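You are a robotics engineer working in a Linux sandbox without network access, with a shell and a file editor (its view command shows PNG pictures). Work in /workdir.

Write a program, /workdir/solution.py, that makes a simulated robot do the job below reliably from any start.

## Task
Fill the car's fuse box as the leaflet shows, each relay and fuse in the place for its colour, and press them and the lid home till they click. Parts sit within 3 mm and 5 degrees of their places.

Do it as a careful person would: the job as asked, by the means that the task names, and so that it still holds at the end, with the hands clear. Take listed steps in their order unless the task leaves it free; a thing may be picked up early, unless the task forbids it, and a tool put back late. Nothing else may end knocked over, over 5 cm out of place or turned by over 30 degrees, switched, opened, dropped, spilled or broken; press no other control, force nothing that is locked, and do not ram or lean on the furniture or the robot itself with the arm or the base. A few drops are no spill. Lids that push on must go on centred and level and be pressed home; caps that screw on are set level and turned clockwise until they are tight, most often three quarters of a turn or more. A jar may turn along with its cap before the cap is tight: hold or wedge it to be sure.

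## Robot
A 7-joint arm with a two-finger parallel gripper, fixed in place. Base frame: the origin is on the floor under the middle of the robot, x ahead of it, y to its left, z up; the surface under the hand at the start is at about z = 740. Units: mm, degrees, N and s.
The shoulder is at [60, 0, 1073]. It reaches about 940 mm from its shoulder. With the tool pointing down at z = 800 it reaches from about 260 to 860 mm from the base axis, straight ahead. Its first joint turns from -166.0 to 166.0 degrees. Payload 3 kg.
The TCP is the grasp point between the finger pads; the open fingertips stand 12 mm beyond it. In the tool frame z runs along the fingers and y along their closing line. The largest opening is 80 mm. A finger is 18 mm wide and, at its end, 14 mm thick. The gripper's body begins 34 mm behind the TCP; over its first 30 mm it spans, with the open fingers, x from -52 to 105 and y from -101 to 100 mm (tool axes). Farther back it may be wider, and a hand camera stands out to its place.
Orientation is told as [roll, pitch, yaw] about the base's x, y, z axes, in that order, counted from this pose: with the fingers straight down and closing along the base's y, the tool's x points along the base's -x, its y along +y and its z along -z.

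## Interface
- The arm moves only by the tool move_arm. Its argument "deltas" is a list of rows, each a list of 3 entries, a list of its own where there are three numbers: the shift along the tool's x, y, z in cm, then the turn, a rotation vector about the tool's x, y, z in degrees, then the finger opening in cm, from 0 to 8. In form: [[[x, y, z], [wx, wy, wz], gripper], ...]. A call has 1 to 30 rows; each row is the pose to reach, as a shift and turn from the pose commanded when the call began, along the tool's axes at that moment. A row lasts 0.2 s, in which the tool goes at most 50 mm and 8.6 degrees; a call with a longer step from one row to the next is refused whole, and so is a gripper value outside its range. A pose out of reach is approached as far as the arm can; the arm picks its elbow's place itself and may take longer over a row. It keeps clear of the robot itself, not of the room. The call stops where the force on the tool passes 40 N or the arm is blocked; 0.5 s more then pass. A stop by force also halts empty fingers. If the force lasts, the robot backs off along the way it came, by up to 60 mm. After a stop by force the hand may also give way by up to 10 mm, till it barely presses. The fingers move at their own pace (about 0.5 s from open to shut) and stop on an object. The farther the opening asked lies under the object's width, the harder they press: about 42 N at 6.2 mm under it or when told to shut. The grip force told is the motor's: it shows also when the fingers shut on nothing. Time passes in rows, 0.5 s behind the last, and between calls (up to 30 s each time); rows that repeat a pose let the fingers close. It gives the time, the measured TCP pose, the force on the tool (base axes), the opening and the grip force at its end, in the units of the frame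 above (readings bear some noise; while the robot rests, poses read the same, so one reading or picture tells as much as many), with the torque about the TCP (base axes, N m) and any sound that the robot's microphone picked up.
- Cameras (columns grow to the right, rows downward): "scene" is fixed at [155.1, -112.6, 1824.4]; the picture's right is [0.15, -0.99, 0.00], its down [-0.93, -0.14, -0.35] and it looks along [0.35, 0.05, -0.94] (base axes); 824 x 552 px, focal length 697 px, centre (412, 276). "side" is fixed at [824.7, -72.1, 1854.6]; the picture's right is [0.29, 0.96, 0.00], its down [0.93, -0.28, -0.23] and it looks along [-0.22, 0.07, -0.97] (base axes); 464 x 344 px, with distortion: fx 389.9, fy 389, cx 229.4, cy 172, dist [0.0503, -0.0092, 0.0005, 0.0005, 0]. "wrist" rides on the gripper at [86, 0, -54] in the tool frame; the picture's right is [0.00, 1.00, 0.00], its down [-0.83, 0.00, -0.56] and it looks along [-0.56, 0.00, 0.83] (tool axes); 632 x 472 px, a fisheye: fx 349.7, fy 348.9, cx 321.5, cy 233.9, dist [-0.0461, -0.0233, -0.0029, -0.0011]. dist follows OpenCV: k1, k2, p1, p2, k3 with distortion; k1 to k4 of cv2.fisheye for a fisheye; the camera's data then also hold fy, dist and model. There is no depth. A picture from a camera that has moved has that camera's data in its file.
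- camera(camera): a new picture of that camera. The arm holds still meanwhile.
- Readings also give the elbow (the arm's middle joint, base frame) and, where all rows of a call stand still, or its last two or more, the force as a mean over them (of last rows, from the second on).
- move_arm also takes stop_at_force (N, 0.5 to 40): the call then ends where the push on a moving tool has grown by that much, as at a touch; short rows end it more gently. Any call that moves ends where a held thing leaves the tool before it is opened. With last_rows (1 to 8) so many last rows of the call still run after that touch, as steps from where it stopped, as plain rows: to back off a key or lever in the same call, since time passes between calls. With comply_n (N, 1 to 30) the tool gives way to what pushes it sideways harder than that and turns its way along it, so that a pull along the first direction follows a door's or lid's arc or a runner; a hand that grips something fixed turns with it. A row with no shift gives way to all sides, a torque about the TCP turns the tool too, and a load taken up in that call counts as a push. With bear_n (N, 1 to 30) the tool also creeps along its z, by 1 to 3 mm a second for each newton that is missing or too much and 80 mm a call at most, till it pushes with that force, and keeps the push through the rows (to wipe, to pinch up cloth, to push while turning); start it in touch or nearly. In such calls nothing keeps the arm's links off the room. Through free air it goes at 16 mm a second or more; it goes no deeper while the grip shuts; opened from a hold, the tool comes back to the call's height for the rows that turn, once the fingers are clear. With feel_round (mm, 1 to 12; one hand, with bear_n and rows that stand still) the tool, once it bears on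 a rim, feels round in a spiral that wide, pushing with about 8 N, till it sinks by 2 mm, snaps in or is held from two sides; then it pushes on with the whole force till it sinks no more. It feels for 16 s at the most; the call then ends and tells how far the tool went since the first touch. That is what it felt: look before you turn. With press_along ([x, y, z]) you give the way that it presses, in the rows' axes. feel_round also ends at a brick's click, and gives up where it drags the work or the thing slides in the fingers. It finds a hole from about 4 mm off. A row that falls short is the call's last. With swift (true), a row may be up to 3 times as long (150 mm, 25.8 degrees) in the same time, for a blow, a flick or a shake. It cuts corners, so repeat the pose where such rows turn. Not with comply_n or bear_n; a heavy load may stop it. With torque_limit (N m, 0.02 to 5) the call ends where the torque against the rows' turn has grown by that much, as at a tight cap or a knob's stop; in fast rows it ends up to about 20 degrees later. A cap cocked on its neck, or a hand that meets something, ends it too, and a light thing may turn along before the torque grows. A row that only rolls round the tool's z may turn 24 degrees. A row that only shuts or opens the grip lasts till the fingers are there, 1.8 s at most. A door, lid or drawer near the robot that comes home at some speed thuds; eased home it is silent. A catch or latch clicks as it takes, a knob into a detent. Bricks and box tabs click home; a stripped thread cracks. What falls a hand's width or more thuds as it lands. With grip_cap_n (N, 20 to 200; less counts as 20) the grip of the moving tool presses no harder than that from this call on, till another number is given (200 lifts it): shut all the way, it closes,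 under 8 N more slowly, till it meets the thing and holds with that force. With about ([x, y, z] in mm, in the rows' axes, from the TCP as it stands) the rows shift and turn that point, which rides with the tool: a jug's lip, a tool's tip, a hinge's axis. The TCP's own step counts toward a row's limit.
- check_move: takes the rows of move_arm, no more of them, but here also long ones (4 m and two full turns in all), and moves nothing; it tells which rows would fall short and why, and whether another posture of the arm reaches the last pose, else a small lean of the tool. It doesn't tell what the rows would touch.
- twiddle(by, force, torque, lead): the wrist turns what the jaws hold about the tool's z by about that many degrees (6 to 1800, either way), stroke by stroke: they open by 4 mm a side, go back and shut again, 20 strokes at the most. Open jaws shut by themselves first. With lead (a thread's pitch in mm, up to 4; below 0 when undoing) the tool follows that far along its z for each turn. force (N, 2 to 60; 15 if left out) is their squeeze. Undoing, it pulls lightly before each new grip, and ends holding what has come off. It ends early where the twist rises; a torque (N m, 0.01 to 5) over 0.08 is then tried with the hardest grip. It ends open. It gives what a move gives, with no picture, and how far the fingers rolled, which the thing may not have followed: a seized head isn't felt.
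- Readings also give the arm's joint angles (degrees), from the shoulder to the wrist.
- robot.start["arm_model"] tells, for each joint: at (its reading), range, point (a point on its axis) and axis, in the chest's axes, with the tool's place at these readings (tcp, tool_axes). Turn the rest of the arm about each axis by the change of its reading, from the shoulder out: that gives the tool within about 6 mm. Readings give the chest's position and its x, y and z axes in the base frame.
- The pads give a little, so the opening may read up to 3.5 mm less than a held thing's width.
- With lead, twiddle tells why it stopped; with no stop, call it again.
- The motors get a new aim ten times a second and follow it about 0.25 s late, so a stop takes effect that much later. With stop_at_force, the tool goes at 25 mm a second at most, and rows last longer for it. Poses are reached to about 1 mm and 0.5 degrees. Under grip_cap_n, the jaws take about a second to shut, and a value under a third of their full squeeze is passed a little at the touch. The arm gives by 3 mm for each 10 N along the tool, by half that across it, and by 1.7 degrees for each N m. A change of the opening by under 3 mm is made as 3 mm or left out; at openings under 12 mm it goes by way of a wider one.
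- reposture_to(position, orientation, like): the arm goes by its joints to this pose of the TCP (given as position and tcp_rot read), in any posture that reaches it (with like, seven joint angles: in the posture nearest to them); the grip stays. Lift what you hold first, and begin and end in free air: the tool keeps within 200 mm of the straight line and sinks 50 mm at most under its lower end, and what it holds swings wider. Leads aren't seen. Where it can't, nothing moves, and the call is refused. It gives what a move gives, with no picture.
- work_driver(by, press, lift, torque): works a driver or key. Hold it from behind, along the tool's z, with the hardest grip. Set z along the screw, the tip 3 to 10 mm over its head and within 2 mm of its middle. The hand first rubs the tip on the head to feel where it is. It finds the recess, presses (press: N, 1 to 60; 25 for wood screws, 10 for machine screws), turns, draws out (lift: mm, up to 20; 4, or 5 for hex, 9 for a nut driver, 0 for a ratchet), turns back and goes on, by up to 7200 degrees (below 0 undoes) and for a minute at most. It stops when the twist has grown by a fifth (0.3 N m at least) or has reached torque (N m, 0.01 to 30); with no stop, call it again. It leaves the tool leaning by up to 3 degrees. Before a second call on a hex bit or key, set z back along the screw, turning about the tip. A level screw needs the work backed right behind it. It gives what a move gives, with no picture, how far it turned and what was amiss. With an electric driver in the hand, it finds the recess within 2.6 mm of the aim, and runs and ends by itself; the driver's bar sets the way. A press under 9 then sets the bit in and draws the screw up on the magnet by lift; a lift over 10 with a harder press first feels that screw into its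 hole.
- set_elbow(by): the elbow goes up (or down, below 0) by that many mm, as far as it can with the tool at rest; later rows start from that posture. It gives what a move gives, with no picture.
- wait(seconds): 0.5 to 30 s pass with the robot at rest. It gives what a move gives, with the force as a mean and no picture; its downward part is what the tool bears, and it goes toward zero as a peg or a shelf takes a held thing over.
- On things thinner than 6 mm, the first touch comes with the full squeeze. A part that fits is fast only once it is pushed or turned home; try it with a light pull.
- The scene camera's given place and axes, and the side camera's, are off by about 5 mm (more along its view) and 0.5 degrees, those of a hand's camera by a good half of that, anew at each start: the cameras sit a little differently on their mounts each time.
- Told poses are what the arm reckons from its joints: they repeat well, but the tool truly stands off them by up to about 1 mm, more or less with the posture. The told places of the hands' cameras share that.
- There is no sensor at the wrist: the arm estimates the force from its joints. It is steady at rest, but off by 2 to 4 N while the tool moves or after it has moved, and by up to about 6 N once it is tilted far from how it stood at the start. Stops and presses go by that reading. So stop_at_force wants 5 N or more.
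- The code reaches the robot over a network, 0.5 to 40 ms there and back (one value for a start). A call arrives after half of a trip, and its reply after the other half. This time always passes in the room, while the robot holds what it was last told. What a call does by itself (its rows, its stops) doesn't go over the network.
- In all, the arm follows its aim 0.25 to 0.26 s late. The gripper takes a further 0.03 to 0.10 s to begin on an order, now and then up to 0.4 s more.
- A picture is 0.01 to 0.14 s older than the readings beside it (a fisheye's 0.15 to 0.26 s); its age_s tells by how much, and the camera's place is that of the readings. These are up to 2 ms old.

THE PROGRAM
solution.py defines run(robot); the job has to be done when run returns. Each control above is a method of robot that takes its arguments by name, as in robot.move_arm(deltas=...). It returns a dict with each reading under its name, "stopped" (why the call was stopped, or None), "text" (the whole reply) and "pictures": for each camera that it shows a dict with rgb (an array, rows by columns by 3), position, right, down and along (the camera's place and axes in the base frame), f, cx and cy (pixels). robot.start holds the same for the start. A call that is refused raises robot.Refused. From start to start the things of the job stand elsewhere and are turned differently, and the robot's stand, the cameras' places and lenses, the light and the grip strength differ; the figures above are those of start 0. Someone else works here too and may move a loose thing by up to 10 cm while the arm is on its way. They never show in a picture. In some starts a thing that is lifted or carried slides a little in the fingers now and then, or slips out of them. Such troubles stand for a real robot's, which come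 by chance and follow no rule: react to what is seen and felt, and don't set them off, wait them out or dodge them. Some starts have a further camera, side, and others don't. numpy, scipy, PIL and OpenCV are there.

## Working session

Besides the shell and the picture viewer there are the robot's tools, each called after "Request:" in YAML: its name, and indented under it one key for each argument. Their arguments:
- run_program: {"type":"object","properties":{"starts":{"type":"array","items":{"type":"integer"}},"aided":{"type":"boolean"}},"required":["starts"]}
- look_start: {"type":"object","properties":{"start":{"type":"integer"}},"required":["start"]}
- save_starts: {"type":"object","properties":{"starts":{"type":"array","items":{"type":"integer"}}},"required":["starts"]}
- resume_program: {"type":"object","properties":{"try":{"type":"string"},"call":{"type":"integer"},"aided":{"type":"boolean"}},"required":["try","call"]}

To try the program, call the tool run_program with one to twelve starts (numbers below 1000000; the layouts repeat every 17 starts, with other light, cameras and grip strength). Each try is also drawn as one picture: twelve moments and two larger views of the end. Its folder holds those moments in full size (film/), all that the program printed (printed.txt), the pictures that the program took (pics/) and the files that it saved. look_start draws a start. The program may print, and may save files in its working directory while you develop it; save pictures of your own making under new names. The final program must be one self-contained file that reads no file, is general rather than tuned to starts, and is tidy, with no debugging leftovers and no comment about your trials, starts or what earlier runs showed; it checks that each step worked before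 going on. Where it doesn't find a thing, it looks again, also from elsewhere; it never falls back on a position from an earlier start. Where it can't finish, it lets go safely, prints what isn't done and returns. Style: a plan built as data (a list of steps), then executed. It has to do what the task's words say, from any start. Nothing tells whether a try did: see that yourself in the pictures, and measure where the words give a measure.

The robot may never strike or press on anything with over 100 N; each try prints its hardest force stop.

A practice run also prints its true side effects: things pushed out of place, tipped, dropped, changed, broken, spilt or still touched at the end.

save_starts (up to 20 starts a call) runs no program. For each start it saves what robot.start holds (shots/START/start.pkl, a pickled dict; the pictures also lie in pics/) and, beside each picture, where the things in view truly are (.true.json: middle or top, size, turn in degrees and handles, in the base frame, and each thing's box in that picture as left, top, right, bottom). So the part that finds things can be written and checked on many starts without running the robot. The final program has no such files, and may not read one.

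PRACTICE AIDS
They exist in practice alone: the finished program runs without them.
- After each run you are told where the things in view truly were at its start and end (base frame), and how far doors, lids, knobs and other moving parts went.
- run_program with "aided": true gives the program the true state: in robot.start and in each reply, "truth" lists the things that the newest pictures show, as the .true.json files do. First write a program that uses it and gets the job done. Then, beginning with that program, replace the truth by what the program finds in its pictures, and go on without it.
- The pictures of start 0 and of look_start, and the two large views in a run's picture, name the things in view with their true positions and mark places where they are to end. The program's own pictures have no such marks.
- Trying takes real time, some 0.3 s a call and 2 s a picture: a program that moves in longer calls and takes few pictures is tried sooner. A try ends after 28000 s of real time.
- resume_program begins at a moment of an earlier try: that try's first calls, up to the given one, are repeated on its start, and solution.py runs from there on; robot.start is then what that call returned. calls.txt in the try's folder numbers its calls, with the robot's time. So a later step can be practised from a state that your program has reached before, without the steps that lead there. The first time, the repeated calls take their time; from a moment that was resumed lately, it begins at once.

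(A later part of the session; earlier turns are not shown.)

```bash
cd /workdir; cat src/40_fit.py src/45_things.py src/50_parts.py
```

```text
# ---------------------------------------------------------------- fitting shapes to edges

class Shape:
    """A rigid thing as blocks and flat markings, with points along its edges."""

    def __init__(self, blocks, marks=(), step=4.0, opaque=None, holes=()):
        self.blocks = blocks
        self.holes = np.array(holes, float).reshape(-1, 3)
        self.opaque = blocks if opaque is None else opaque
        edges = []
        for owner, (low, high) in enumerate(list(blocks) + list(marks)):
            flat = high[2] == low[2]
            for axis in range(2 if flat else 3):
                a, b = [k for k in range(3) if k != axis]
                for side_a, side_b in product((-1, 1), (1,) if flat else (-1, 1)):
                    length = high[axis] - low[axis]
                    count = int(round((length - 2) / step)) if length > 3.5 else 0
                    for along in (np.arange(count) + 0.5) / max(count, 1) * (length - 2) + 1:
                        point = np.empty(3)
                        point[axis] = low[axis] + along
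                        point[a], point[b] = (high if side_a > 0 else low)[a], (high if side_b > 0 else low)[b]
                        faces = np.eye(3)[[a, b]] * [[side_a], [side_b]]
                        edges.append((point, np.eye(3)[axis], faces[[1, 1]] if flat else faces, owner))
        self.points, self.tangents, self.faces, self.owner = (np.array(column) for column in zip(*edges))

    def visible(self, eye):
        """Which edge points an eye at this place in the shape's own frame sees."""
        rays = eye - self.points
        facing = np.einsum("nfk,nk->nf", self.faces, unit(rays))
        seen = facing.max(axis=1) > 0.05
        for low, high in self.opaque:
            seen &= ~np.isfinite(entry(self.points, rays, low + 0.2, high - 0.2))
        return seen


def find_edges(view, pixels, normals, span):
    """Offset along each normal to the best edge within span pixels, and how clear that edge is."""
    offsets = np.arange(-span - 1, span + 1.01, 0.5)
    sideways = normals[:, ::-1] * [1, -1]
    spots = (pixels[:, None, None] + offsets[:, None, None] * normals[:, None, None]
             + np.array([-1.5, 0, 1.5])[:, None] * sideways[:, None, None])
    profile = sample(view.smooth, spots).mean(axis=2)
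    slope = norm(profile[:, 2:] - profile[:, :-2])
    contrast = slope / (norm(profile[:, 1:-1]) + 60)
    before, middle, after, offsets = slope[:, :-2], slope[:, 1:-1], slope[:, 2:], offsets[2:-2]
    clarity = (1 - np.exp(-contrast[:, 1:-1] / 0.04)) * ((middle >= before) & (middle > after))
    best = np.argmax(clarity * np.exp(-0.5 * (offsets / (0.7 * span)) ** 2), axis=1)
    pick = np.arange(len(pixels)), best
    shift = (after - before)[pick] / (4 * np.maximum((2 * middle - before - after)[pick], 1e-3))
    return offsets[best] + np.clip(shift, -0.25, 0.25), clarity[pick]


@dataclass
class Match:
    """Edge points of a shape paired with the edges found for them in one picture."""
    view: View
    index: np.ndarray
    points: np.ndarray
    targets: np.ndarray
    normals: np.ndarray
    clarity: np.ndarray
    scale: np.ndarray

    def misses(self, pose, camera=None):
        return dot(self.view.project(pose.apply(self.points), camera) - self.targets, self.normals)


def match_edges(shape, pose, view, span, obstacles=()):
    """Pair the visible edge points with edges of the picture up to span millimetres away."""
    index = np.flatnonzero(shape.visible(pose.inverse().apply(view.camera.p)))
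    points = pose.apply(shape.points[index])
    pixels = view.project(points)
    along = view.project(points + shape.tangents[index] @ pose.R.T) - pixels
    scale = view.focal[0] / norm(points - view.camera.p)
    keep = (sample(view.clear, pixels) > 0) & (norm(along) > 0.35 * scale) if len(index) else index
    for thing in obstacles:
        keep &= ~thing.hides(points, view.camera.p)
    if np.sum(keep) < 4:
        return None
    index, pixels, scale, normals = index[keep], pixels[keep], scale[keep], unit(along[keep][:, ::-1] * [1, -1])
    offsets, clarity = find_edges(view, pixels, normals, np.ceil(max(2.0, span * np.median(scale))))
    return Match(view, index, shape.points[index], pixels + offsets[:, None] * normals, normals, clarity, scale)


def nudged(pose, change):
    return Pose(pose.p + change[:3], spin(change[3:6]) @ pose.R)


def solve(misses, weights, freedom, softness, rounds=4):
    """Robust least squares for a change whose entries are expected to be of the size of freedom."""
    free = np.flatnonzero(freedom)
    change, base = np.zeros(len(freedom)), misses(np.zeros(len(freedom)))
    jacobian = np.stack([(misses(0.05 * np.eye(len(freedom))[k]) - base) / 0.05 for k in free], axis=1)
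    for _ in range(rounds):
        rest = base + jacobian @ change[free]
        weighted = jacobian.T * (weights / (1 + (rest / softness) ** 2) ** 2)
        change[free] = -np.linalg.solve(weighted @ jacobian + np.diag(freedom[free] ** -2.0), weighted @ base)
    return change


ON_TABLE = np.array([3.0, 3.0, 0, 0, 0, 2.0])
ANYHOW = np.array([2.0, 2.0, 2.0, 5.0, 5.0, 5.0])


def fit_shape(shape, pose, views, freedom, spans=(5, 3, 2, 1.2), obstacles=()):
    """Refine a pose on the edges in some views; also gives the share of edges that were found."""
    quality = 0.0
    for span in spans:
        matches = [m for m in (match_edges(shape, pose, view, span, obstacles) for view in views) if m]
        if not matches:
            return pose, 0.0
        clarity = np.concatenate([m.clarity for m in matches])
        softness = np.concatenate([np.maximum(0.9, 0.7 * span * m.scale) for m in matches])
        pose = nudged(pose, solve(lambda c: np.concatenate([m.misses(nudged(pose, c)) for m in matches]),
                                  clarity, freedom, softness))
        rest = np.concatenate([m.misses(pose) / np.maximum(0.7, 0.5 * m.scale) for m in matches])
        quality = np.sum(clarity * np.exp(-0.5 * rest ** 2)) / (len(rest) + 10)
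    return pose, quality


def fit_mount(things, views, mount, spans=(7, 5, 3.5, 2.5, 1.8, 1.2)):
    """How the hand camera sits off its told place, from things that stand on the table."""
    freedom = np.concatenate([[1, 1, 1, 0.2, 0.2, 0.2]] + [ON_TABLE] * len(things))
    for span in spans:
        matches = [(k, m) for k, thing in enumerate(things) for view in views
                   if (m := match_edges(thing.shape, thing.pose, view, span))]

        def misses(change):
            trial = nudged(mount, change)
            poses = [nudged(thing.pose, change[6 * k + 6:]) for k, thing in enumerate(things)]
            return np.concatenate([m.misses(poses[k], m.view.told @ trial) for k, m in matches])

        best = solve(misses, np.concatenate([m.clarity for _, m in matches]), freedom,
                     np.concatenate([np.maximum(0.9, 0.7 * span * m.scale) for _, m in matches]))
        mount = nudged(mount, best)
        for k, thing in enumerate(things):
            thing.pose = nudged(thing.pose, best[6 * k + 6:])
        for view in views:
            view.camera = view.told @ mount
    return mount
# ---------------------------------------------------------------- the things of the job

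BOX_TOP = TABLE + 50
RELAY_POCKETS = [(34.0 * k, 32.0) for k in np.arange(5) - 2]
FUSE_POCKETS = [(21.0 * k, -24.0) for k in np.arange(8) - 3.5]
RELAY_SLOTS = [(50.0 * k, -75.0) for k in range(-2, 3)]
FUSE_SLOTS = list(product((-60.0, -20.0, 20.0, 60.0), (-30.0, 30.0)))

BOX = Shape([block((185, 110, 20), z=30), block((197, 122, 13), z=17), block((250, 165, 17)),
             block((241, 28, 4), z=17)],
            [block((21.6, 29.6, 0), x, y, 50) for x, y in RELAY_POCKETS]
            + [block((10.5, 30.5, 0), x, y, 50) for x, y in FUSE_POCKETS], step=5,
            holes=[(x, y, 34) for x, y in RELAY_POCKETS] + [(x, y, 32.3) for x, y in FUSE_POCKETS])
FUSE_STAND = Shape([block((170, 120, 15), z=8), block((180, 130, 8))], step=5,
                   holes=[(x, y, 10.3) for x, y in FUSE_SLOTS])
RELAY_STAND = Shape([block((236, 44, 13), y=-75, z=8), block((245, 210, 8))],
                    [block((10.8, 22.4, 0), x, y, 21) for x, y in RELAY_SLOTS], step=5,
                    holes=[(x, y, 10) for x, y in RELAY_SLOTS])
LID_HEIGHT = 47.5
HANDLE = block((59.5, 13.7, 17), z=LID_HEIGHT)
LID = Shape([HANDLE, block((191, 117, LID_HEIGHT))], opaque=[HANDLE])
FIXTURES = [("box", BOX, 0.3), ("fuse stand", FUSE_STAND, 0.35), ("relay stand", RELAY_STAND, 0.27)]


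class Item:
    """Anything with a shape and a pose."""

    def hides(self, points, eye):
        back = self.pose.inverse()
        points, hidden = back.apply(points), False
        for low, high in self.shape.opaque:
            hidden |= entry(points, back.apply(eye) - points, low + 0.7, high - 0.7) < 1
        return hidden


@dataclass(eq=False)
class Thing(Item):
    name: str
    shape: Shape
    pose: Pose

    @property
    def blocks(self):
        return self.shape.blocks


class Kind:
    """A fuse or a relay. Its frame lies in the body's middle: x across, y along, z toward the head."""

    def __init__(self, name, body, pins, pin_size, seat):
        self.name = name
        self.half = np.array(body) / 2
        self.tip = self.half[2] + pin_size[2]
        self.seat = seat + self.tip
        pin_blocks = [block(pin_size, x, y, -self.tip) for x, y in pins]
        self.look = self.half - [0.35, 0.18, 0.18]
        self.shape = Shape([(-self.look, self.look)] + pin_blocks, step=2.2, opaque=[(-self.look, self.look)])
        self.prongs = np.min([low for low, _ in pin_blocks], 0), np.max([high for _, high in pin_blocks], 0)
        self.corners = np.vstack([corners(-self.half, self.half), corners(*self.prongs)])
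        self.pins = [((x, y + side * pin_size[1] / 2, -self.half[2] - pin_size[2] * share), 2, pin_size[2] / 3)
                     for x, y in pins for side in (-1, 1) for share in (0.25, 0.5, 0.75)]
        self.pins += [((x, y, -self.tip), 1, pin_size[1]) for x, y in pins]


FUSE = Kind("fuse", (8.9, 29, 21.7), [(0, -8.2), (0, 8.2)], (0.4, 8.2, 12.7), seat=772.3)
RELAY = Kind("relay", (20, 28, 26), list(product((-3.8, 3.8), (-7.9, 7.9))), (0.4, 5, 11), seat=774)


@dataclass(eq=False)
class Part(Item):
    kind: Kind
    colour: str
    pose: Pose = None
    score: float = 0.0
    drags: int = 0
    misses: int = 0

    @property
    def name(self):
        return f"{self.colour} {self.kind.name}"

    @property
    def shape(self):
        return self.kind.shape

    @property
    def blocks(self):
        return [(-self.kind.half, self.kind.half), self.kind.prongs]


# Each colour as a stretch in the plane of log(red / green) and log(blue / green), both taken
# relative to the table's wood, with the range of its log brightness.
COLOURS = {
    "blue": ((-0.27, 0.57), (-0.8, 0.9), 0.13, (-1.3, 1.0)),
    "green": ((-0.42, -0.03), (-1.05, -0.5), 0.16, (-1.8, 1.0)),
    "yellow": ((0.03, -0.55), (0.1, -1.7), 0.13, (-1.5, 1.0)),
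    "orange": ((0.4, -0.4), (0.58, -1.5), 0.11, (-1.0, 1.0)),
    "red": ((0.6, 0.1), (1.4, -0.05), 0.18, (-1.5, 1.0)),
    "white": ((-0.1, 0.24), (-0.02, 0.16), 0.07, (0.0, 1.0)),
    "black": ((-0.12, 0.26), (0.1, -0.02), 0.1, (-3.0, -0.55)),
}


def tones(rgb, wood, span):
    """Chroma and log brightness of a picture, relative to the table's wood within span pixels."""
    logs = np.log(rgb / wood + 0.03).astype(np.float32)
    chroma, brightness = logs[..., [0, 2]] - logs[..., 1:2], logs.mean(axis=-1)
    wooden = np.exp(2 * np.minimum(brightness, 0.3) - 0.5 * dot(chroma, chroma) / 0.12 ** 2)
    light = cv2.blur(wooden * brightness, (span, span)) / (cv2.blur(wooden, (span, span)) + 0.01)
    return chroma, brightness - light


def likeness(tone, colour):
    """From 0 to 1: how much these tones look like the colour."""
    (chroma, brightness), (start, end, width, (darkest, brightest)) = tone, COLOURS[colour]
    stretch, offset = np.subtract(end, start, dtype=np.float32), chroma - np.float32(start)
    rest = offset - np.clip(offset @ stretch / (stretch @ stretch), 0, 1)[..., None] * stretch
    excess = np.maximum(0, np.maximum(darkest - brightness, brightness - brightest))
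    return np.exp(-0.5 * (dot(rest, rest) / width ** 2 + (excess / 0.15) ** 2))
# ---------------------------------------------------------------- the pose of a part

PATCH, PATCH_PIXEL = 128, 0.7
SURE, CREDIBLE, DOUBTFUL = 0.5, 0.42, 0.3
RANDOM = np.random.default_rng(0)
QUARTER_TURNS = np.array([R for R in Rotation.create_group("O").as_matrix().round()
                          if R[np.argmax(np.abs(R[:, 0])), 0] > 0])


def ground(points, things):
    """Height of the table or of the things on it under these points."""
    height = np.full(points.shape[:-1], TABLE)
    for thing in things:
        local = thing.pose.inverse().apply(points)
        for low, high in thing.shape.blocks:
            inside = np.all((local[..., :2] > low[:2] + 1.5) & (local[..., :2] < high[:2] - 1.5), axis=-1)
            height = np.where(inside, np.maximum(height, thing.pose.p[2] + high[2]), height)
    return height


def jam_depth(part, things):
    """How deep an upright part has a pin in a crack of a stand, outside of its slots; None if it has not."""
    slots = np.vstack([thing.pose.apply(thing.shape.holes) for thing in things])
    pins = part.pose.apply(corners(*part.kind.prongs))
    floor, upright = ground(pins, things), part.pose.R[2, 2]
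    depth = np.max(np.where(floor > TABLE + 15, floor - pins[:, 2], -np.inf))
    jammed = upright > 0.85 and depth > 2.5 or part.kind is FUSE and upright > 0.95 and depth > -2.5
    return depth if jammed and norm((slots - part.pose.p)[:, :2]).min() > 7 else None


class Patch:
    """The surroundings of a spot in one picture, as maps of edge directions and of colour borders."""

    def __init__(self, view, spot, colour, wood, obstacles):
        along = unit(spot - view.camera.p)
        right = unit(np.cross(view.camera.R[:, 1], along))
        self.camera = Pose(view.camera.p, np.stack([right, np.cross(along, right), along], axis=1))
        distance = norm(spot - view.camera.p)
        self.focal = distance / PATCH_PIXEL
        steps = (np.arange(PATCH) - (PATCH - 1) / 2) * PATCH_PIXEL
        points = spot + np.dstack(np.meshgrid(steps, steps)) @ self.camera.R[:, :2].T
        pixels = view.project(points)
        clear = sample(view.clear, pixels) > 0
        for thing in obstacles:
            hidden = thing.hides(points[::4, ::4] - 14 * along, view.camera.p)
            clear &= ~np.repeat(np.repeat(hidden, 4, axis=0), 4, axis=1)
        self.share = clear[44:-44, 44:-44].mean()
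        self.weight = min(1.0, 300 / distance)
        rgb = cv2.GaussianBlur(sample(view.smooth, pixels), (0, 0), 0.8)
        logs = np.log(rgb + 25)
        gx, gy = (cv2.Sobel(logs, -1, dx, 1 - dx, scale=1 / 8) for dx in (1, 0))
        xx, yy, xy = dot(gx, gx), dot(gy, gy), dot(gx, gy)
        energy = xx + yy
        peak = 0.5 * energy + 0.5 * cv2.dilate(energy, np.ones((5, 5))) + 0.035 ** 2
        self.like = likeness(tones(rgb, wood, PATCH), colour)
        like = cv2.GaussianBlur(np.minimum(1, 1.5 * self.like), (0, 0), 1.0)
        borders = [cv2.Sobel(like, -1, dx, 1 - dx, scale=3 / 8) for dx in (1, 0)]
        sharp = (np.dstack([(xx - yy) / peak, 2 * xy / peak] + borders) * clear[..., None]).astype(np.float32)
        self.maps = {0: sharp, 1: 1.4 * cv2.GaussianBlur(sharp, (0, 0), 1.5),
                     2: 2.2 * cv2.GaussianBlur(sharp, (0, 0), 3.2)}

    def tint(self, points):
        seen = self.camera.inverse().apply(points)
        return sample(self.like, self.focal * seen[:, :2] / seen[:, 2:] + (PATCH - 1) / 2).mean()

    def score(self, kind, poses, blur):
        """Length of the part's edges, in mm, that the picture bears out for each pose."""
        seen = self.camera.inverse() @ poses
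        eye = unit(-np.einsum("hij,hi->hj", seen.R, seen.p))
        axes = seen.R[:, :2] - seen.p[:, :2, None] / seen.p[:, 2, None, None] * seen.R[:, 2:]
        length = np.hypot(axes[:, 0], axes[:, 1]) + 1e-6
        nx, ny = -axes[:, 1] / length, axes[:, 0] / length
        doubled = np.stack([nx * nx - ny * ny, 2 * nx * ny], axis=-1) * length[..., None]

        points, weights = [], []
        for axis, side_a, side_b in product(range(3), (-1, 1), (-1, 1)):
            a, b = (axis + 1) % 3, (axis + 2) % 3
            middle = np.zeros(3)
            middle[a], middle[b] = side_a * kind.look[a], side_b * kind.look[b]
            points += [middle + share * kind.half[axis] * np.eye(3)[axis] for share in (-0.75, -0.25, 0.25, 0.75)]
            front_a, front_b = side_a * eye[:, a] > 0, side_b * eye[:, b] > 0
            rim, ridge = front_a ^ front_b, np.minimum(side_a * eye[:, a], side_b * eye[:, b]) > 0.15
            inward = -np.sign((axes[:, 0] @ middle) * nx[:, axis] + (axes[:, 1] @ middle) * ny[:, axis])
            border = np.stack([nx[:, axis], ny[:, axis]], axis=-1) * (inward * rim * length[:, axis])[:, None]
            weights.append(np.hstack([doubled[:, axis] * (rim + 0.5 * ridge)[:, None], border]) * kind.half[axis] / 2)
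        pins, pin_axes, pin_lengths = (np.array(column) for column in zip(*kind.pins))
        local = np.vstack([np.vstack([points, pins]).T, np.ones(len(points) + len(pins))]).astype(np.float32)
        matrices = np.concatenate([seen.R, seen.p[..., None]], axis=2).astype(np.float32)
        q = (matrices.reshape(-1, 4) @ local).reshape(len(eye), 3, -1)
        depth = np.float32(self.focal) / q[:, 2]
        values = cv2.remap(self.maps[blur], q[:, 0] * depth + np.float32((PATCH - 1) / 2),
                           q[:, 1] * depth + np.float32((PATCH - 1) / 2), cv2.INTER_LINEAR)
        body = np.einsum("hekc,ehc->h", values[:, :48].reshape(-1, 12, 4, 4), np.float32(weights))
        run = (-kind.half[2] - pins[:, 2]) / np.where(np.abs(eye[:, 2:]) < 1e-3, 1e-3, eye[:, 2:])
        shown = ((np.abs(pins[:, 0] + run * eye[:, :1]) > kind.half[0])
                 | (np.abs(pins[:, 1] + run * eye[:, 1:2]) > kind.half[1]))
        prongs = dot(values[:, 48:, :2], doubled[:, pin_axes]) * shown * np.abs(eye[:, :1]) ** 0.5
        return body + prongs @ pin_lengths * min(1.0, 18 / len(pins))


class PartSearch:
    """Searches the pictures for the pose of one part near a spot."""

    def __init__(self, kind, colour, spot, views, wood, things):
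        self.kind, self.colour, self.spot, self.wood = kind, colour, spot, wood
        self.things = [thing for thing in things if norm((thing.pose.p - spot)[:2]) < 220]
        self.slots = [thing.pose @ Pose(hole + kind.tip * UP, np.eye(3)) for thing in self.things
                      for hole in thing.shape.holes if norm((thing.pose.apply(hole) - spot)[:2]) < 18]
        usable = [view for view in views if sample(view.clear, view.project(spot[None]))[0]]
        usable.sort(key=lambda view: norm(view.camera.p - spot))
        self.views, self.patches = [], []
        for view in usable:
            if len(self.views) < 6 and (patch := Patch(view, spot, colour, wood, self.things)).share > 0.6:
                self.views.append(view)
                self.patches.append(patch)

    def evidence(self, poses, blur=0):
        total = sum(patch.weight * patch.score(self.kind, poses, blur) for patch in self.patches)
        return total / sum(patch.weight for patch in self.patches)

    def hover(self, poses):
        """How far each pose is above resting on the ground; upright pins may be down in a slot."""
        points = poses.apply(self.kind.corners)
        below = ground(points, self.things)
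        hover = np.min(points[..., 2] - below, axis=-1)
        plugged = (poses.R[..., 2, 2] > 0.95) & (below.max(axis=-1) > TABLE + 20) & (hover < 0)
        return np.where(plugged, np.minimum(0, hover + 18), hover)

    def score(self, poses, blur=0):
        hover = self.hover(poses)
        return (self.evidence(poses, blur) - 4 * np.clip(-hover - 1.5, 0, 6) - 3 * np.clip(hover - 1.5, 0, 8)
                - 10 * (poses.R[:, 2, 2] < -0.9))

    def guesses(self, count):
        """Random poses of the part at rest, most of them on a broad face."""
        faces = np.array([turn("y", 90), turn("x", 90), np.eye(3), turn("x", 180)])
        lean = RANDOM.normal(size=(count, 3)) * [1, 1, 0] * RANDOM.choice([0, 10, 25], (count, 1))
        R = (turn("z", RANDOM.uniform(0, 360, count)) @ spin(lean)
             @ faces[RANDOM.choice(4, count, p=[0.7, 0.15, 0.1, 0.05])])
        poses = Pose(self.spot + RANDOM.normal(size=(count, 3)) * [3, 3, 0], R)
        poses.p[:, 2] = TABLE
        poses = poses.shifted(-self.hover(poses)[:, None] * UP)
        for k, slot in enumerate(self.slots):
            poses.p[k], poses.R[k] = slot.p, slot.R
        return poses

    def climb(self, poses, blur, rounds, spread, tries=12):
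        """Improve each pose by random steps; gives them with the best first."""
        count = len(poses.p)
        for size in spread * 0.8 ** np.arange(rounds):
            steps = RANDOM.normal(size=(count, tries, 6)) * size * RANDOM.choice([0.4, 1.0], (count, tries, 1))
            steps[:, 0] = 0
            trials = Pose((poses.p[:, None] + steps[..., :3]).reshape(-1, 3),
                          spin(3.5 * steps[..., 3:].reshape(-1, 3)) @ np.repeat(poses.R, tries, axis=0))
            scores = self.score(trials, blur).reshape(count, tries)
            poses = trials[np.arange(count) * tries + scores.argmax(axis=1)]
        return poses[np.argsort(-scores.max(axis=1))]

    def polish(self, pose):
        """Fit the edges closely, with the fit's quality; a part that seems to be level is taken to be so."""
        pose, quality = fit_shape(self.kind.shape, pose, self.views, ANYHOW, (2, 1.2), self.things)
        upward = np.argmax(np.abs(pose.R[2]))
        tilt = np.cross(pose.R[:, upward] * np.sign(pose.R[2, upward]), UP)
        if norm(tilt) < 0.2:
            flat = Pose(pose.p, spin(np.degrees(np.arcsin(norm(tilt))) * unit(tilt)) @ pose.R)
            drop = self.hover(flat)
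            freedom = ON_TABLE + [0, 0, 2.0 if flat.R[2, 2] > 0.9 else 0.3, 0, 0, 0]
            flat, flat_quality = fit_shape(self.kind.shape, flat.shifted(-drop * UP), self.views, freedom,
                                           (2, 1.2), self.things)
            if abs(drop) < 3.5 and flat_quality > 0.92 * quality:
                return flat, flat_quality
        return pose, quality

    def rate(self, pose, quality):
        """From 0 to about 0.75: how well outline, edges and colour bear out the part at rest in this pose."""
        inner = pose.apply(0.55 * corners(-self.kind.half, self.kind.half))
        tint = np.mean([patch.tint(inner) for patch in self.patches])
        outline = self.evidence(pose[None])[0] / (7 * self.kind.half.sum())
        resting = np.interp(self.hover(pose[None])[0], [-8, -3, 3, 10], [0, 1, 1, 0.7])
        return (0.4 * outline + 0.6 * quality) * min(1.0, 0.3 + 2 * tint) * resting

    def anyhow(self):
        """The likeliest pose among all that the part can take here."""
        poses = self.guesses(3000)
        poses = self.climb(poses[np.argsort(-self.score(poses, 2))[:50]], 2, 4, 2.0)
        poses = self.climb(poses[:16], 1, 5, 1.3)[:6]
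        poses = Pose(np.vstack([poses.p, np.repeat(poses.p[:1], len(QUARTER_TURNS), axis=0)]),
                     np.vstack([poses.R, poses.R[0] @ QUARTER_TURNS]))
        return self.climb(self.climb(poses, 1, 4, 1.2)[:8], 0, 6, 0.7, tries=20)[0]

    def best(self):
        """The likeliest pose and its rating."""
        if not self.views:
            return None, 0.0
        rough = self.anyhow()
        pose, quality = self.polish(rough)
        return pose, self.rate(rough, quality)

    def track(self, expected):
        """The pose in close pictures, where shadows hide colours, and the quality of its fit."""
        if not self.views:
            return expected, 0.0
        nearby = self.climb(self.climb(expected[None][[0] * 4], 1, 3, 1.0), 0, 5, 0.7)[0]
        fits = [self.polish(pose) for pose in (expected, nearby, self.anyhow())]
        poses = stack([pose for pose, _ in fits])
        merit = (self.score(poses) / (7 * self.kind.half.sum()) + [quality for _, quality in fits]) + [0.06, 0.04, 0]
        return fits[np.argmax(merit)]
```

```bash
cd /workdir; cat src/55_survey.py src/60_space.py
```

```text
# ---------------------------------------------------------------- finding things on the table

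class Grid:
    """Square cells over a part of the table."""

    def __init__(self, middle, radius, cell):
        self.cell = cell
        steps = np.arange(-radius, radius + cell / 2, cell)
        self.origin = np.array(middle[:2]) - radius
        self.places = np.dstack(np.meshgrid(steps + middle[0], steps + middle[1]))

    def at(self, z):
        return np.dstack([self.places, np.full(self.places.shape[:2], z)])

    def cells(self, points):
        return (points[..., :2] - self.origin) / self.cell

    def picture(self, view, z):
        """The picture laid out on the level z, and how much weight each of its cells deserves."""
        points = self.at(z)
        pixels, offset = view.project(points), view.camera.p - points
        return sample(view.smooth, pixels), sample(view.clear, pixels) * np.float32(offset[..., 2] / norm(offset) ** 3)

    def footprint(self, thing, margin):
        local = thing.pose.inverse().apply(self.at(thing.pose.p[2]))[..., :2]
        return np.any([np.all((local > low[:2] - margin) & (local < high[:2] + margin), axis=-1)
                       for low, high in thing.shape.blocks], axis=0)


def peaks(scores, count, spacing):
    """Rows and columns of the highest local maxima."""
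    rows, columns = np.nonzero((scores == ndimage.maximum_filter(scores, spacing)) & (scores > 0))
    order = np.argsort(-scores[rows, columns])[:count]
    return list(zip(rows[order], columns[order]))


def edge_field(grid, views, z):
    """Edge directions on the level z as complex numbers of twice their angle."""
    total, weights = 0, 1e-9
    for view in views:
        rgb, weight = grid.picture(view, z)
        weight = cv2.erode(weight, np.ones((3, 3)))
        gx, gy = (cv2.Sobel(np.log(rgb + 25), -1, dx, 1 - dx, scale=1 / 8) for dx in (1, 0))
        xx, yy, xy = dot(gx, gx), dot(gy, gy), dot(gx, gy)
        total, weights = total + weight * (yy - xx - 2j * xy) / (xx + yy + 0.08 ** 2), weights + weight
    return np.complex64(total / (weights + 0.15 * np.max(weights)))


def colour_map(grid, views, z, wood, colours):
    """For each colour, how much each cell looks like it on the level z, over all the pictures."""
    totals, weights = {colour: 0 for colour in colours}, 1e-12
    for view in views:
        rgb, weight = grid.picture(view, z)
        tone, weight = tones(rgb, wood, 41), np.sqrt(weight)
        totals = {colour: total + weight * likeness(tone, colour) for colour, total in totals.items()}
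        weights = weights + weight
    return {colour: total / weights for colour, total in totals.items()}


def search_shape(shape, views, middle, radius, others=(), wood=None, around=None):
    """The pose of a large thing whose middle is within radius of this place, and the quality of the fit."""
    top = LID_HEIGHT if shape is LID else shape.points[:, 2].max()
    outline = (shape.points[:, 2] > top - 0.5) & (shape.tangents[:, 2] == 0)
    points, tangents = shape.points[outline], shape.tangents[outline]
    grid = Grid(middle, radius + 140, 3.5)
    field = ndimage.gaussian_filter(edge_field(grid, views, TABLE + top + 6 * (shape is LID)), 0.7)
    size = [fft.next_fast_len(n) for n in field.shape]
    spectrum = fft.fft2(field, size)
    best, best_yaw = np.zeros(field.shape), np.zeros(field.shape)
    for yaw in np.arange(0, 180 if shape in (LID, FUSE_STAND) else 360, 3.0):
        columns, rows = np.rint(points @ turn("z", yaw)[:2].T / grid.cell).astype(int).T
        template = np.zeros(size, np.complex64)
        np.add.at(template, (rows, columns), np.exp(2j * np.radians(heading(tangents) + yaw)))
        scores = fft.ifft2(spectrum * np.conj(fft.fft2(template))).real[:field.shape[0], :field.shape[1]]
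        best_yaw[scores > best] = yaw
        best = np.maximum(best, scores)
    best[norm(grid.places - middle[:2]) > radius] = 0
    if shape is LID:
        best *= ndimage.uniform_filter(colour_map(grid, views, TABLE + top + 15, wood, ["black"])["black"], 3)
        best[around.inside(grid.at(TABLE)) < 10] = 0
    for thing in others:
        if shape is not LID or thing.shape is not RELAY_STAND:
            best[grid.footprint(thing, 20)] = 0
    found = []
    for cell in peaks(best, 4, 5):
        for flip, lift in product((0, 180) if shape is BOX else (0,), (0, 8) if shape is LID else (0,)):
            guess = flat_pose(*grid.places[cell], best_yaw[cell] + flip, TABLE + lift)
            found.append(fit_shape(shape, guess, views, ANYHOW if shape is LID else ON_TABLE, (8, 5, 3, 2, 1.5), others))
    return max(found, key=lambda fit: fit[1], default=(None, 0.0))


def wood_colour(views, middle):
    """The colour of the table top, which fills most of the surroundings of this place."""
    grid = Grid(middle, 330, 20)
    pictures = [grid.picture(view, TABLE) for view in views]
    return np.median(np.vstack([rgb[weight > 0] for rgb, weight in pictures]), axis=0)


class Surroundings:
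    """The table's outline and the height of whatever stands on it besides the things of the job."""

    def __init__(self, views, wood, things):
        self.grid = grid = Grid(things[0].pose.p, 800, 4.0)
        bare, blue, seen = (np.zeros(grid.places.shape[:2]) for _ in range(3))
        for view in views:
            rgb, weight = grid.picture(view, TABLE)
            chroma, brightness = tones(rgb, wood, 201)
            shade = (chroma[..., 0] - chroma[..., 1]) / 2
            tint = chroma[..., 0] + 0.6 * chroma[..., 1]
            weight = np.sqrt(weight)
            bare += weight * (np.abs(tint) < 0.065) * (shade > -0.075) * (shade < 0.16) * (brightness > -0.8)
            blue += weight * (shade < -0.27)
            seen += weight
        free = ndimage.binary_opening(bare > 0.3 * seen, iterations=2)
        for thing in things:
            free |= grid.footprint(thing, 30 if thing.shape is LID else 14)
        labels, _ = ndimage.label(free)
        free = labels == np.bincount(labels[free]).argmax()
        (x, y), sides, yaw = cv2.minAreaRect(np.float32(grid.places[free]))
        quarter = np.argmax([dot(level(yaw + 90 * k + 90), [x, y, 0] - SHOULDER) - sides[1 - k % 2] / 2
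                             for k in range(4)])
        self.table, self.half = flat_pose(x, y, yaw + 90 * quarter), np.roll(sides, quarter) / 2
        self.outward = level(self.table.yaw + np.array([0, 90, 180]))
        before = self.table.inverse().apply(grid.at(TABLE))[..., 1] < 40 - self.half[1]
        self.taken = ndimage.binary_opening(~free & ~before, ndimage.generate_binary_structure(2, 2), iterations=6)
        self.taken = ndimage.binary_dilation(self.taken, iterations=5, mask=~free & ~before)
        inward = ndimage.distance_transform_edt(self.taken) * grid.cell
        cloth = ndimage.binary_opening(blue > 0.5 * seen, iterations=3)
        near_cloth = ndimage.distance_transform_edt(~cloth) * grid.cell < 90
        self.heights = np.float32(self.taken * np.where(near_cloth, np.minimum(120, 18 + 1.3 * inward),
                                                        np.minimum(290, 20 + 4 * inward)))

    def height(self, points):
        return TABLE + sample(self.heights, self.grid.cells(points))

    def inside(self, points):
        """How far these points are within the table's edge."""
        return np.min(self.half - np.abs(self.table.inverse().apply(points)[..., :2]), axis=-1)

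    def wall_gaps(self, points):
        """How far each set of points is from the walls, which may stand at any edge but the robot's."""
        return self.half[[0, 1, 0]] - np.max((points - self.table.p) @ self.outward.T, axis=-2)

    def off_walls(self, points):
        return self.wall_gaps(points).min(axis=-1)


def colour_spots(colours, views, middle, radius, wood, things, around):
    """For each colour the places where a part of it may be, the likeliest first."""
    grid = Grid(middle, radius, 3.0)
    floor = ground(grid.at(TABLE), things)
    allowed = (around.height(grid.at(TABLE)) < TABLE + 35) & (around.inside(grid.at(TABLE)) > 12)
    dark = np.any([grid.footprint(thing, 0) for thing in things if thing.shape in (BOX, LID)], axis=0)
    found = {colour: [] for colour in colours}
    for z in (TABLE + 11, TABLE + 34, TABLE + 57):
        resting = allowed & (z > floor) & (z < floor + 28)
        for colour, likely in colour_map(grid, views, z, wood, colours).items():
            contrast = (ndimage.uniform_filter(likely, 5) - 0.9 * ndimage.uniform_filter(likely, 19)) * resting
            if colour == "black":
                contrast[dark] *= 0.3
            found[colour] += [(contrast[cell], np.append(grid.places[cell], z)) for cell in peaks(contrast, 16, 7)]
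    slots = [(0.15, slot) for thing in things if thing.shape is RELAY_STAND
             for slot in thing.pose.apply(thing.shape.holes + RELAY.tip * UP) if norm((slot - middle)[:2]) < radius]
    spots = {colour: [] for colour in colours}
    for colour, chosen in spots.items():
        for contrast, spot in sorted(found[colour] + slots * (colour in ("white", "black")), key=lambda s: -s[0]):
            if contrast > 0.06 and all(norm(spot - other) > 17 for other in chosen):
                chosen.append(spot)
    return spots


def find_parts(wanted, known, views, middle, radius, wood, things, around, barren):
    """Give the wanted parts the poses of the best fits in the pictures that no known part accounts for."""
    spots = colour_spots({part.colour for part in wanted}, views, middle, radius, wood, things, around)
    sites, chosen = [], {}
    for rank, colour in product(range(22), spots):
        settled = [chosen[part] for part in wanted if part in chosen and chosen[part].score > SURE]
        if rank >= len(spots[colour]) or all(part in chosen and chosen[part] in settled
                                             for part in wanted if part.colour == colour):
            continue
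        spot = spots[colour][rank]
        if any(norm(spot - part.pose.p) < 15 for part in known + settled):
            continue
        for kind in {part.kind for part in wanted if part.colour == colour}:
            fit = Part(kind, colour, *PartSearch(kind, colour, spot, views, wood, things).best())
            fit.score *= np.interp(around.height(spot[None])[0] - TABLE, [0, 20], [1, 0.8])
            fit.score *= 0.85 ** sum(name == fit.name and norm(spot - place) < 20 for name, place in barren)
            if fit.score > DOUBTFUL and all(norm(fit.pose.p - part.pose.p) > 12 for part in known):
                site = next((site for site in sites if norm(site[0].pose.p - fit.pose.p) < 16), None)
                sites.append([fit]) if site is None else site.append(fit)
        table = [[max(site, key=lambda fit: fit.score * (fit.name == part.name)) for site in sites] for part in wanted]
        scores = np.array([[fit.score * (fit.name == part.name) for fit in row] for part, row in zip(wanted, table)])
        chosen = {wanted[i]: table[i][j] for i, j in zip(*optimize.linear_sum_assignment(-scores)) if scores[i, j]}
    for part, fit in chosen.items():
        part.pose, part.score = fit.pose, fit.score
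# ---------------------------------------------------------------- room for the hand

def surface(low, high, step):
    """Points all over the faces of a block."""
    axes = [np.linspace(a, b, int(np.ceil((b - a) / step)) + 1) for a, b in zip(low, high)]
    points = np.stack(np.meshgrid(*axes), axis=-1).reshape(-1, 3)
    return points[np.any((points == low) | (points == high), axis=1)]


FINGER = np.vstack([surface(*shape, step) for shape, step in zip(hand_blocks(0)[3:6], (3.6, 7, 8))])
BODY = np.vstack([surface(*block((64, 202, 30), z=-64), 10.5), surface(*block((64, 202, 40), z=-104), 22),
                  surface(*block((73, 80, 60), x=68.5, z=-109), 13), surface(*block((21, 70, 60), x=-42.5, z=-106), 14),
                  surface(*block((104, 104, 70), z=-174), 26), surface(*block((124, 124, 110), z=-284), 40)])
WRIST = surface(np.full(3, -70.0), np.full(3, 70.0), 47)
PAD = np.stack(np.meshgrid(np.linspace(-8, 8, 9), [0.0], np.linspace(-4.5, 11.5, 17)), axis=-1).reshape(-1, 3)


def upward(R):
    """The steepest way out from between the pads of a hand so turned."""
    return unit(UP - R[..., 1] * R[..., 2:, 1])


class Relief:
    """The height of the things on the table, each widened by a margin in millimetres."""

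    def __init__(self, around, items, margins=(1, 4, 14)):
        self.around = around
        self.origin = around.grid.origin
        heights = np.full((1601, 1601), TABLE, np.float32)
        for pose, (low, high) in [(item.pose, shape) for item in items for shape in item.blocks]:
            spread = pose.apply(corners(low, high))[:, :2] - self.origin
            (x0, y0), (x1, y1) = np.clip([spread.min(axis=0), spread.max(axis=0) + 2], 0, 1600).astype(int)
            columns, rows = np.meshgrid(np.arange(x0, x1), np.arange(y0, y1))
            above = np.dstack([columns + self.origin[0], rows + self.origin[1], np.full(rows.shape, 2000.0)])
            top = 2000 - entry(pose.inverse().apply(above), -pose.R[2], low, high)
            heights[y0:y1, x0:x1] = np.maximum(heights[y0:y1, x0:x1], top)
        self.tight, self.easy, self.wide = (cv2.dilate(heights, np.ones((2 * m + 1,) * 2, np.uint8)) for m in margins)

    def under(self, points, heights):
        cells = np.clip(np.rint(points[..., :2] - self.origin), 0, 1600).astype(np.int32)
        return heights[cells[..., 1], cells[..., 0]]

    def spacing(self, points):
        """How far these points are from the nearest thing on the table."""
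        grid = self.around.grid
        taken = (self.under(grid.places, self.easy) > TABLE) | self.around.taken
        return sample(np.float32(ndimage.distance_transform_edt(~taken) * grid.cell), grid.cells(points))

    @staticmethod
    def fingers(hands, opening):
        spread = np.asarray(opening)[..., None, None] / 2 * hands.R[..., None, :, 1]
        return np.concatenate([hands.apply(FINGER) + spread, hands.apply(FINGER * [1, -1, 1]) - spread], axis=-2)

    @staticmethod
    def body(hands):
        return np.concatenate([hands.apply(BODY), posture(hands).wrist[..., None, :] + WRIST], axis=-2)

    def gap(self, points, heights):
        """The least height of each set of points over the things."""
        return np.min(points[..., 2] - self.under(points, heights), axis=-1)

    def clutter_gap(self, points):
        """The least height of each set of points over the table and what else stands on it."""
        return np.min(points[..., 2] - self.around.height(points), axis=-1)

    def bulk(self, hands, opening, load):
        """Points all over the hands; load is points of a held thing in the tool frame."""
        return np.concatenate([self.fingers(hands, opening), self.body(hands), hands.apply(load)], axis=-2)

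    def room(self, points):
        """How far each set of points could sink with a wide berth to everything."""
        return np.minimum(self.gap(points, self.wide), self.clutter_gap(points))

    def airy(self, hands, opening, load):
        """Which hands are well clear of everything."""
        points = self.bulk(hands, opening, load)
        return (self.room(points) > 12) & (self.around.off_walls(points) > 30)


def choices(**options):
    """Every combination of the options, as one array for each."""
    return [grid.ravel() for grid in np.meshgrid(*(np.array(v, float) for v in options.values()), indexing="ij")]


def cheapest(costs, judge, batch=200, limit=8000):
    """The best result of judge, which can only add to these costs; tries the cheap entries first."""
    order, best_cost, best = np.argsort(costs)[:limit], np.inf, None
    for start in range(0, len(order), batch):
        index = order[start:start + batch]
        index = index[costs[index] < best_cost]
        if not len(index):
            break
        extra, result = judge(index)
        k = np.argmin(costs[index] + extra)
        if costs[index[k]] + extra[k] < best_cost:
            best_cost = costs[index[k]] + extra[k]
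            best = result(k, best_cost)
    return best
```

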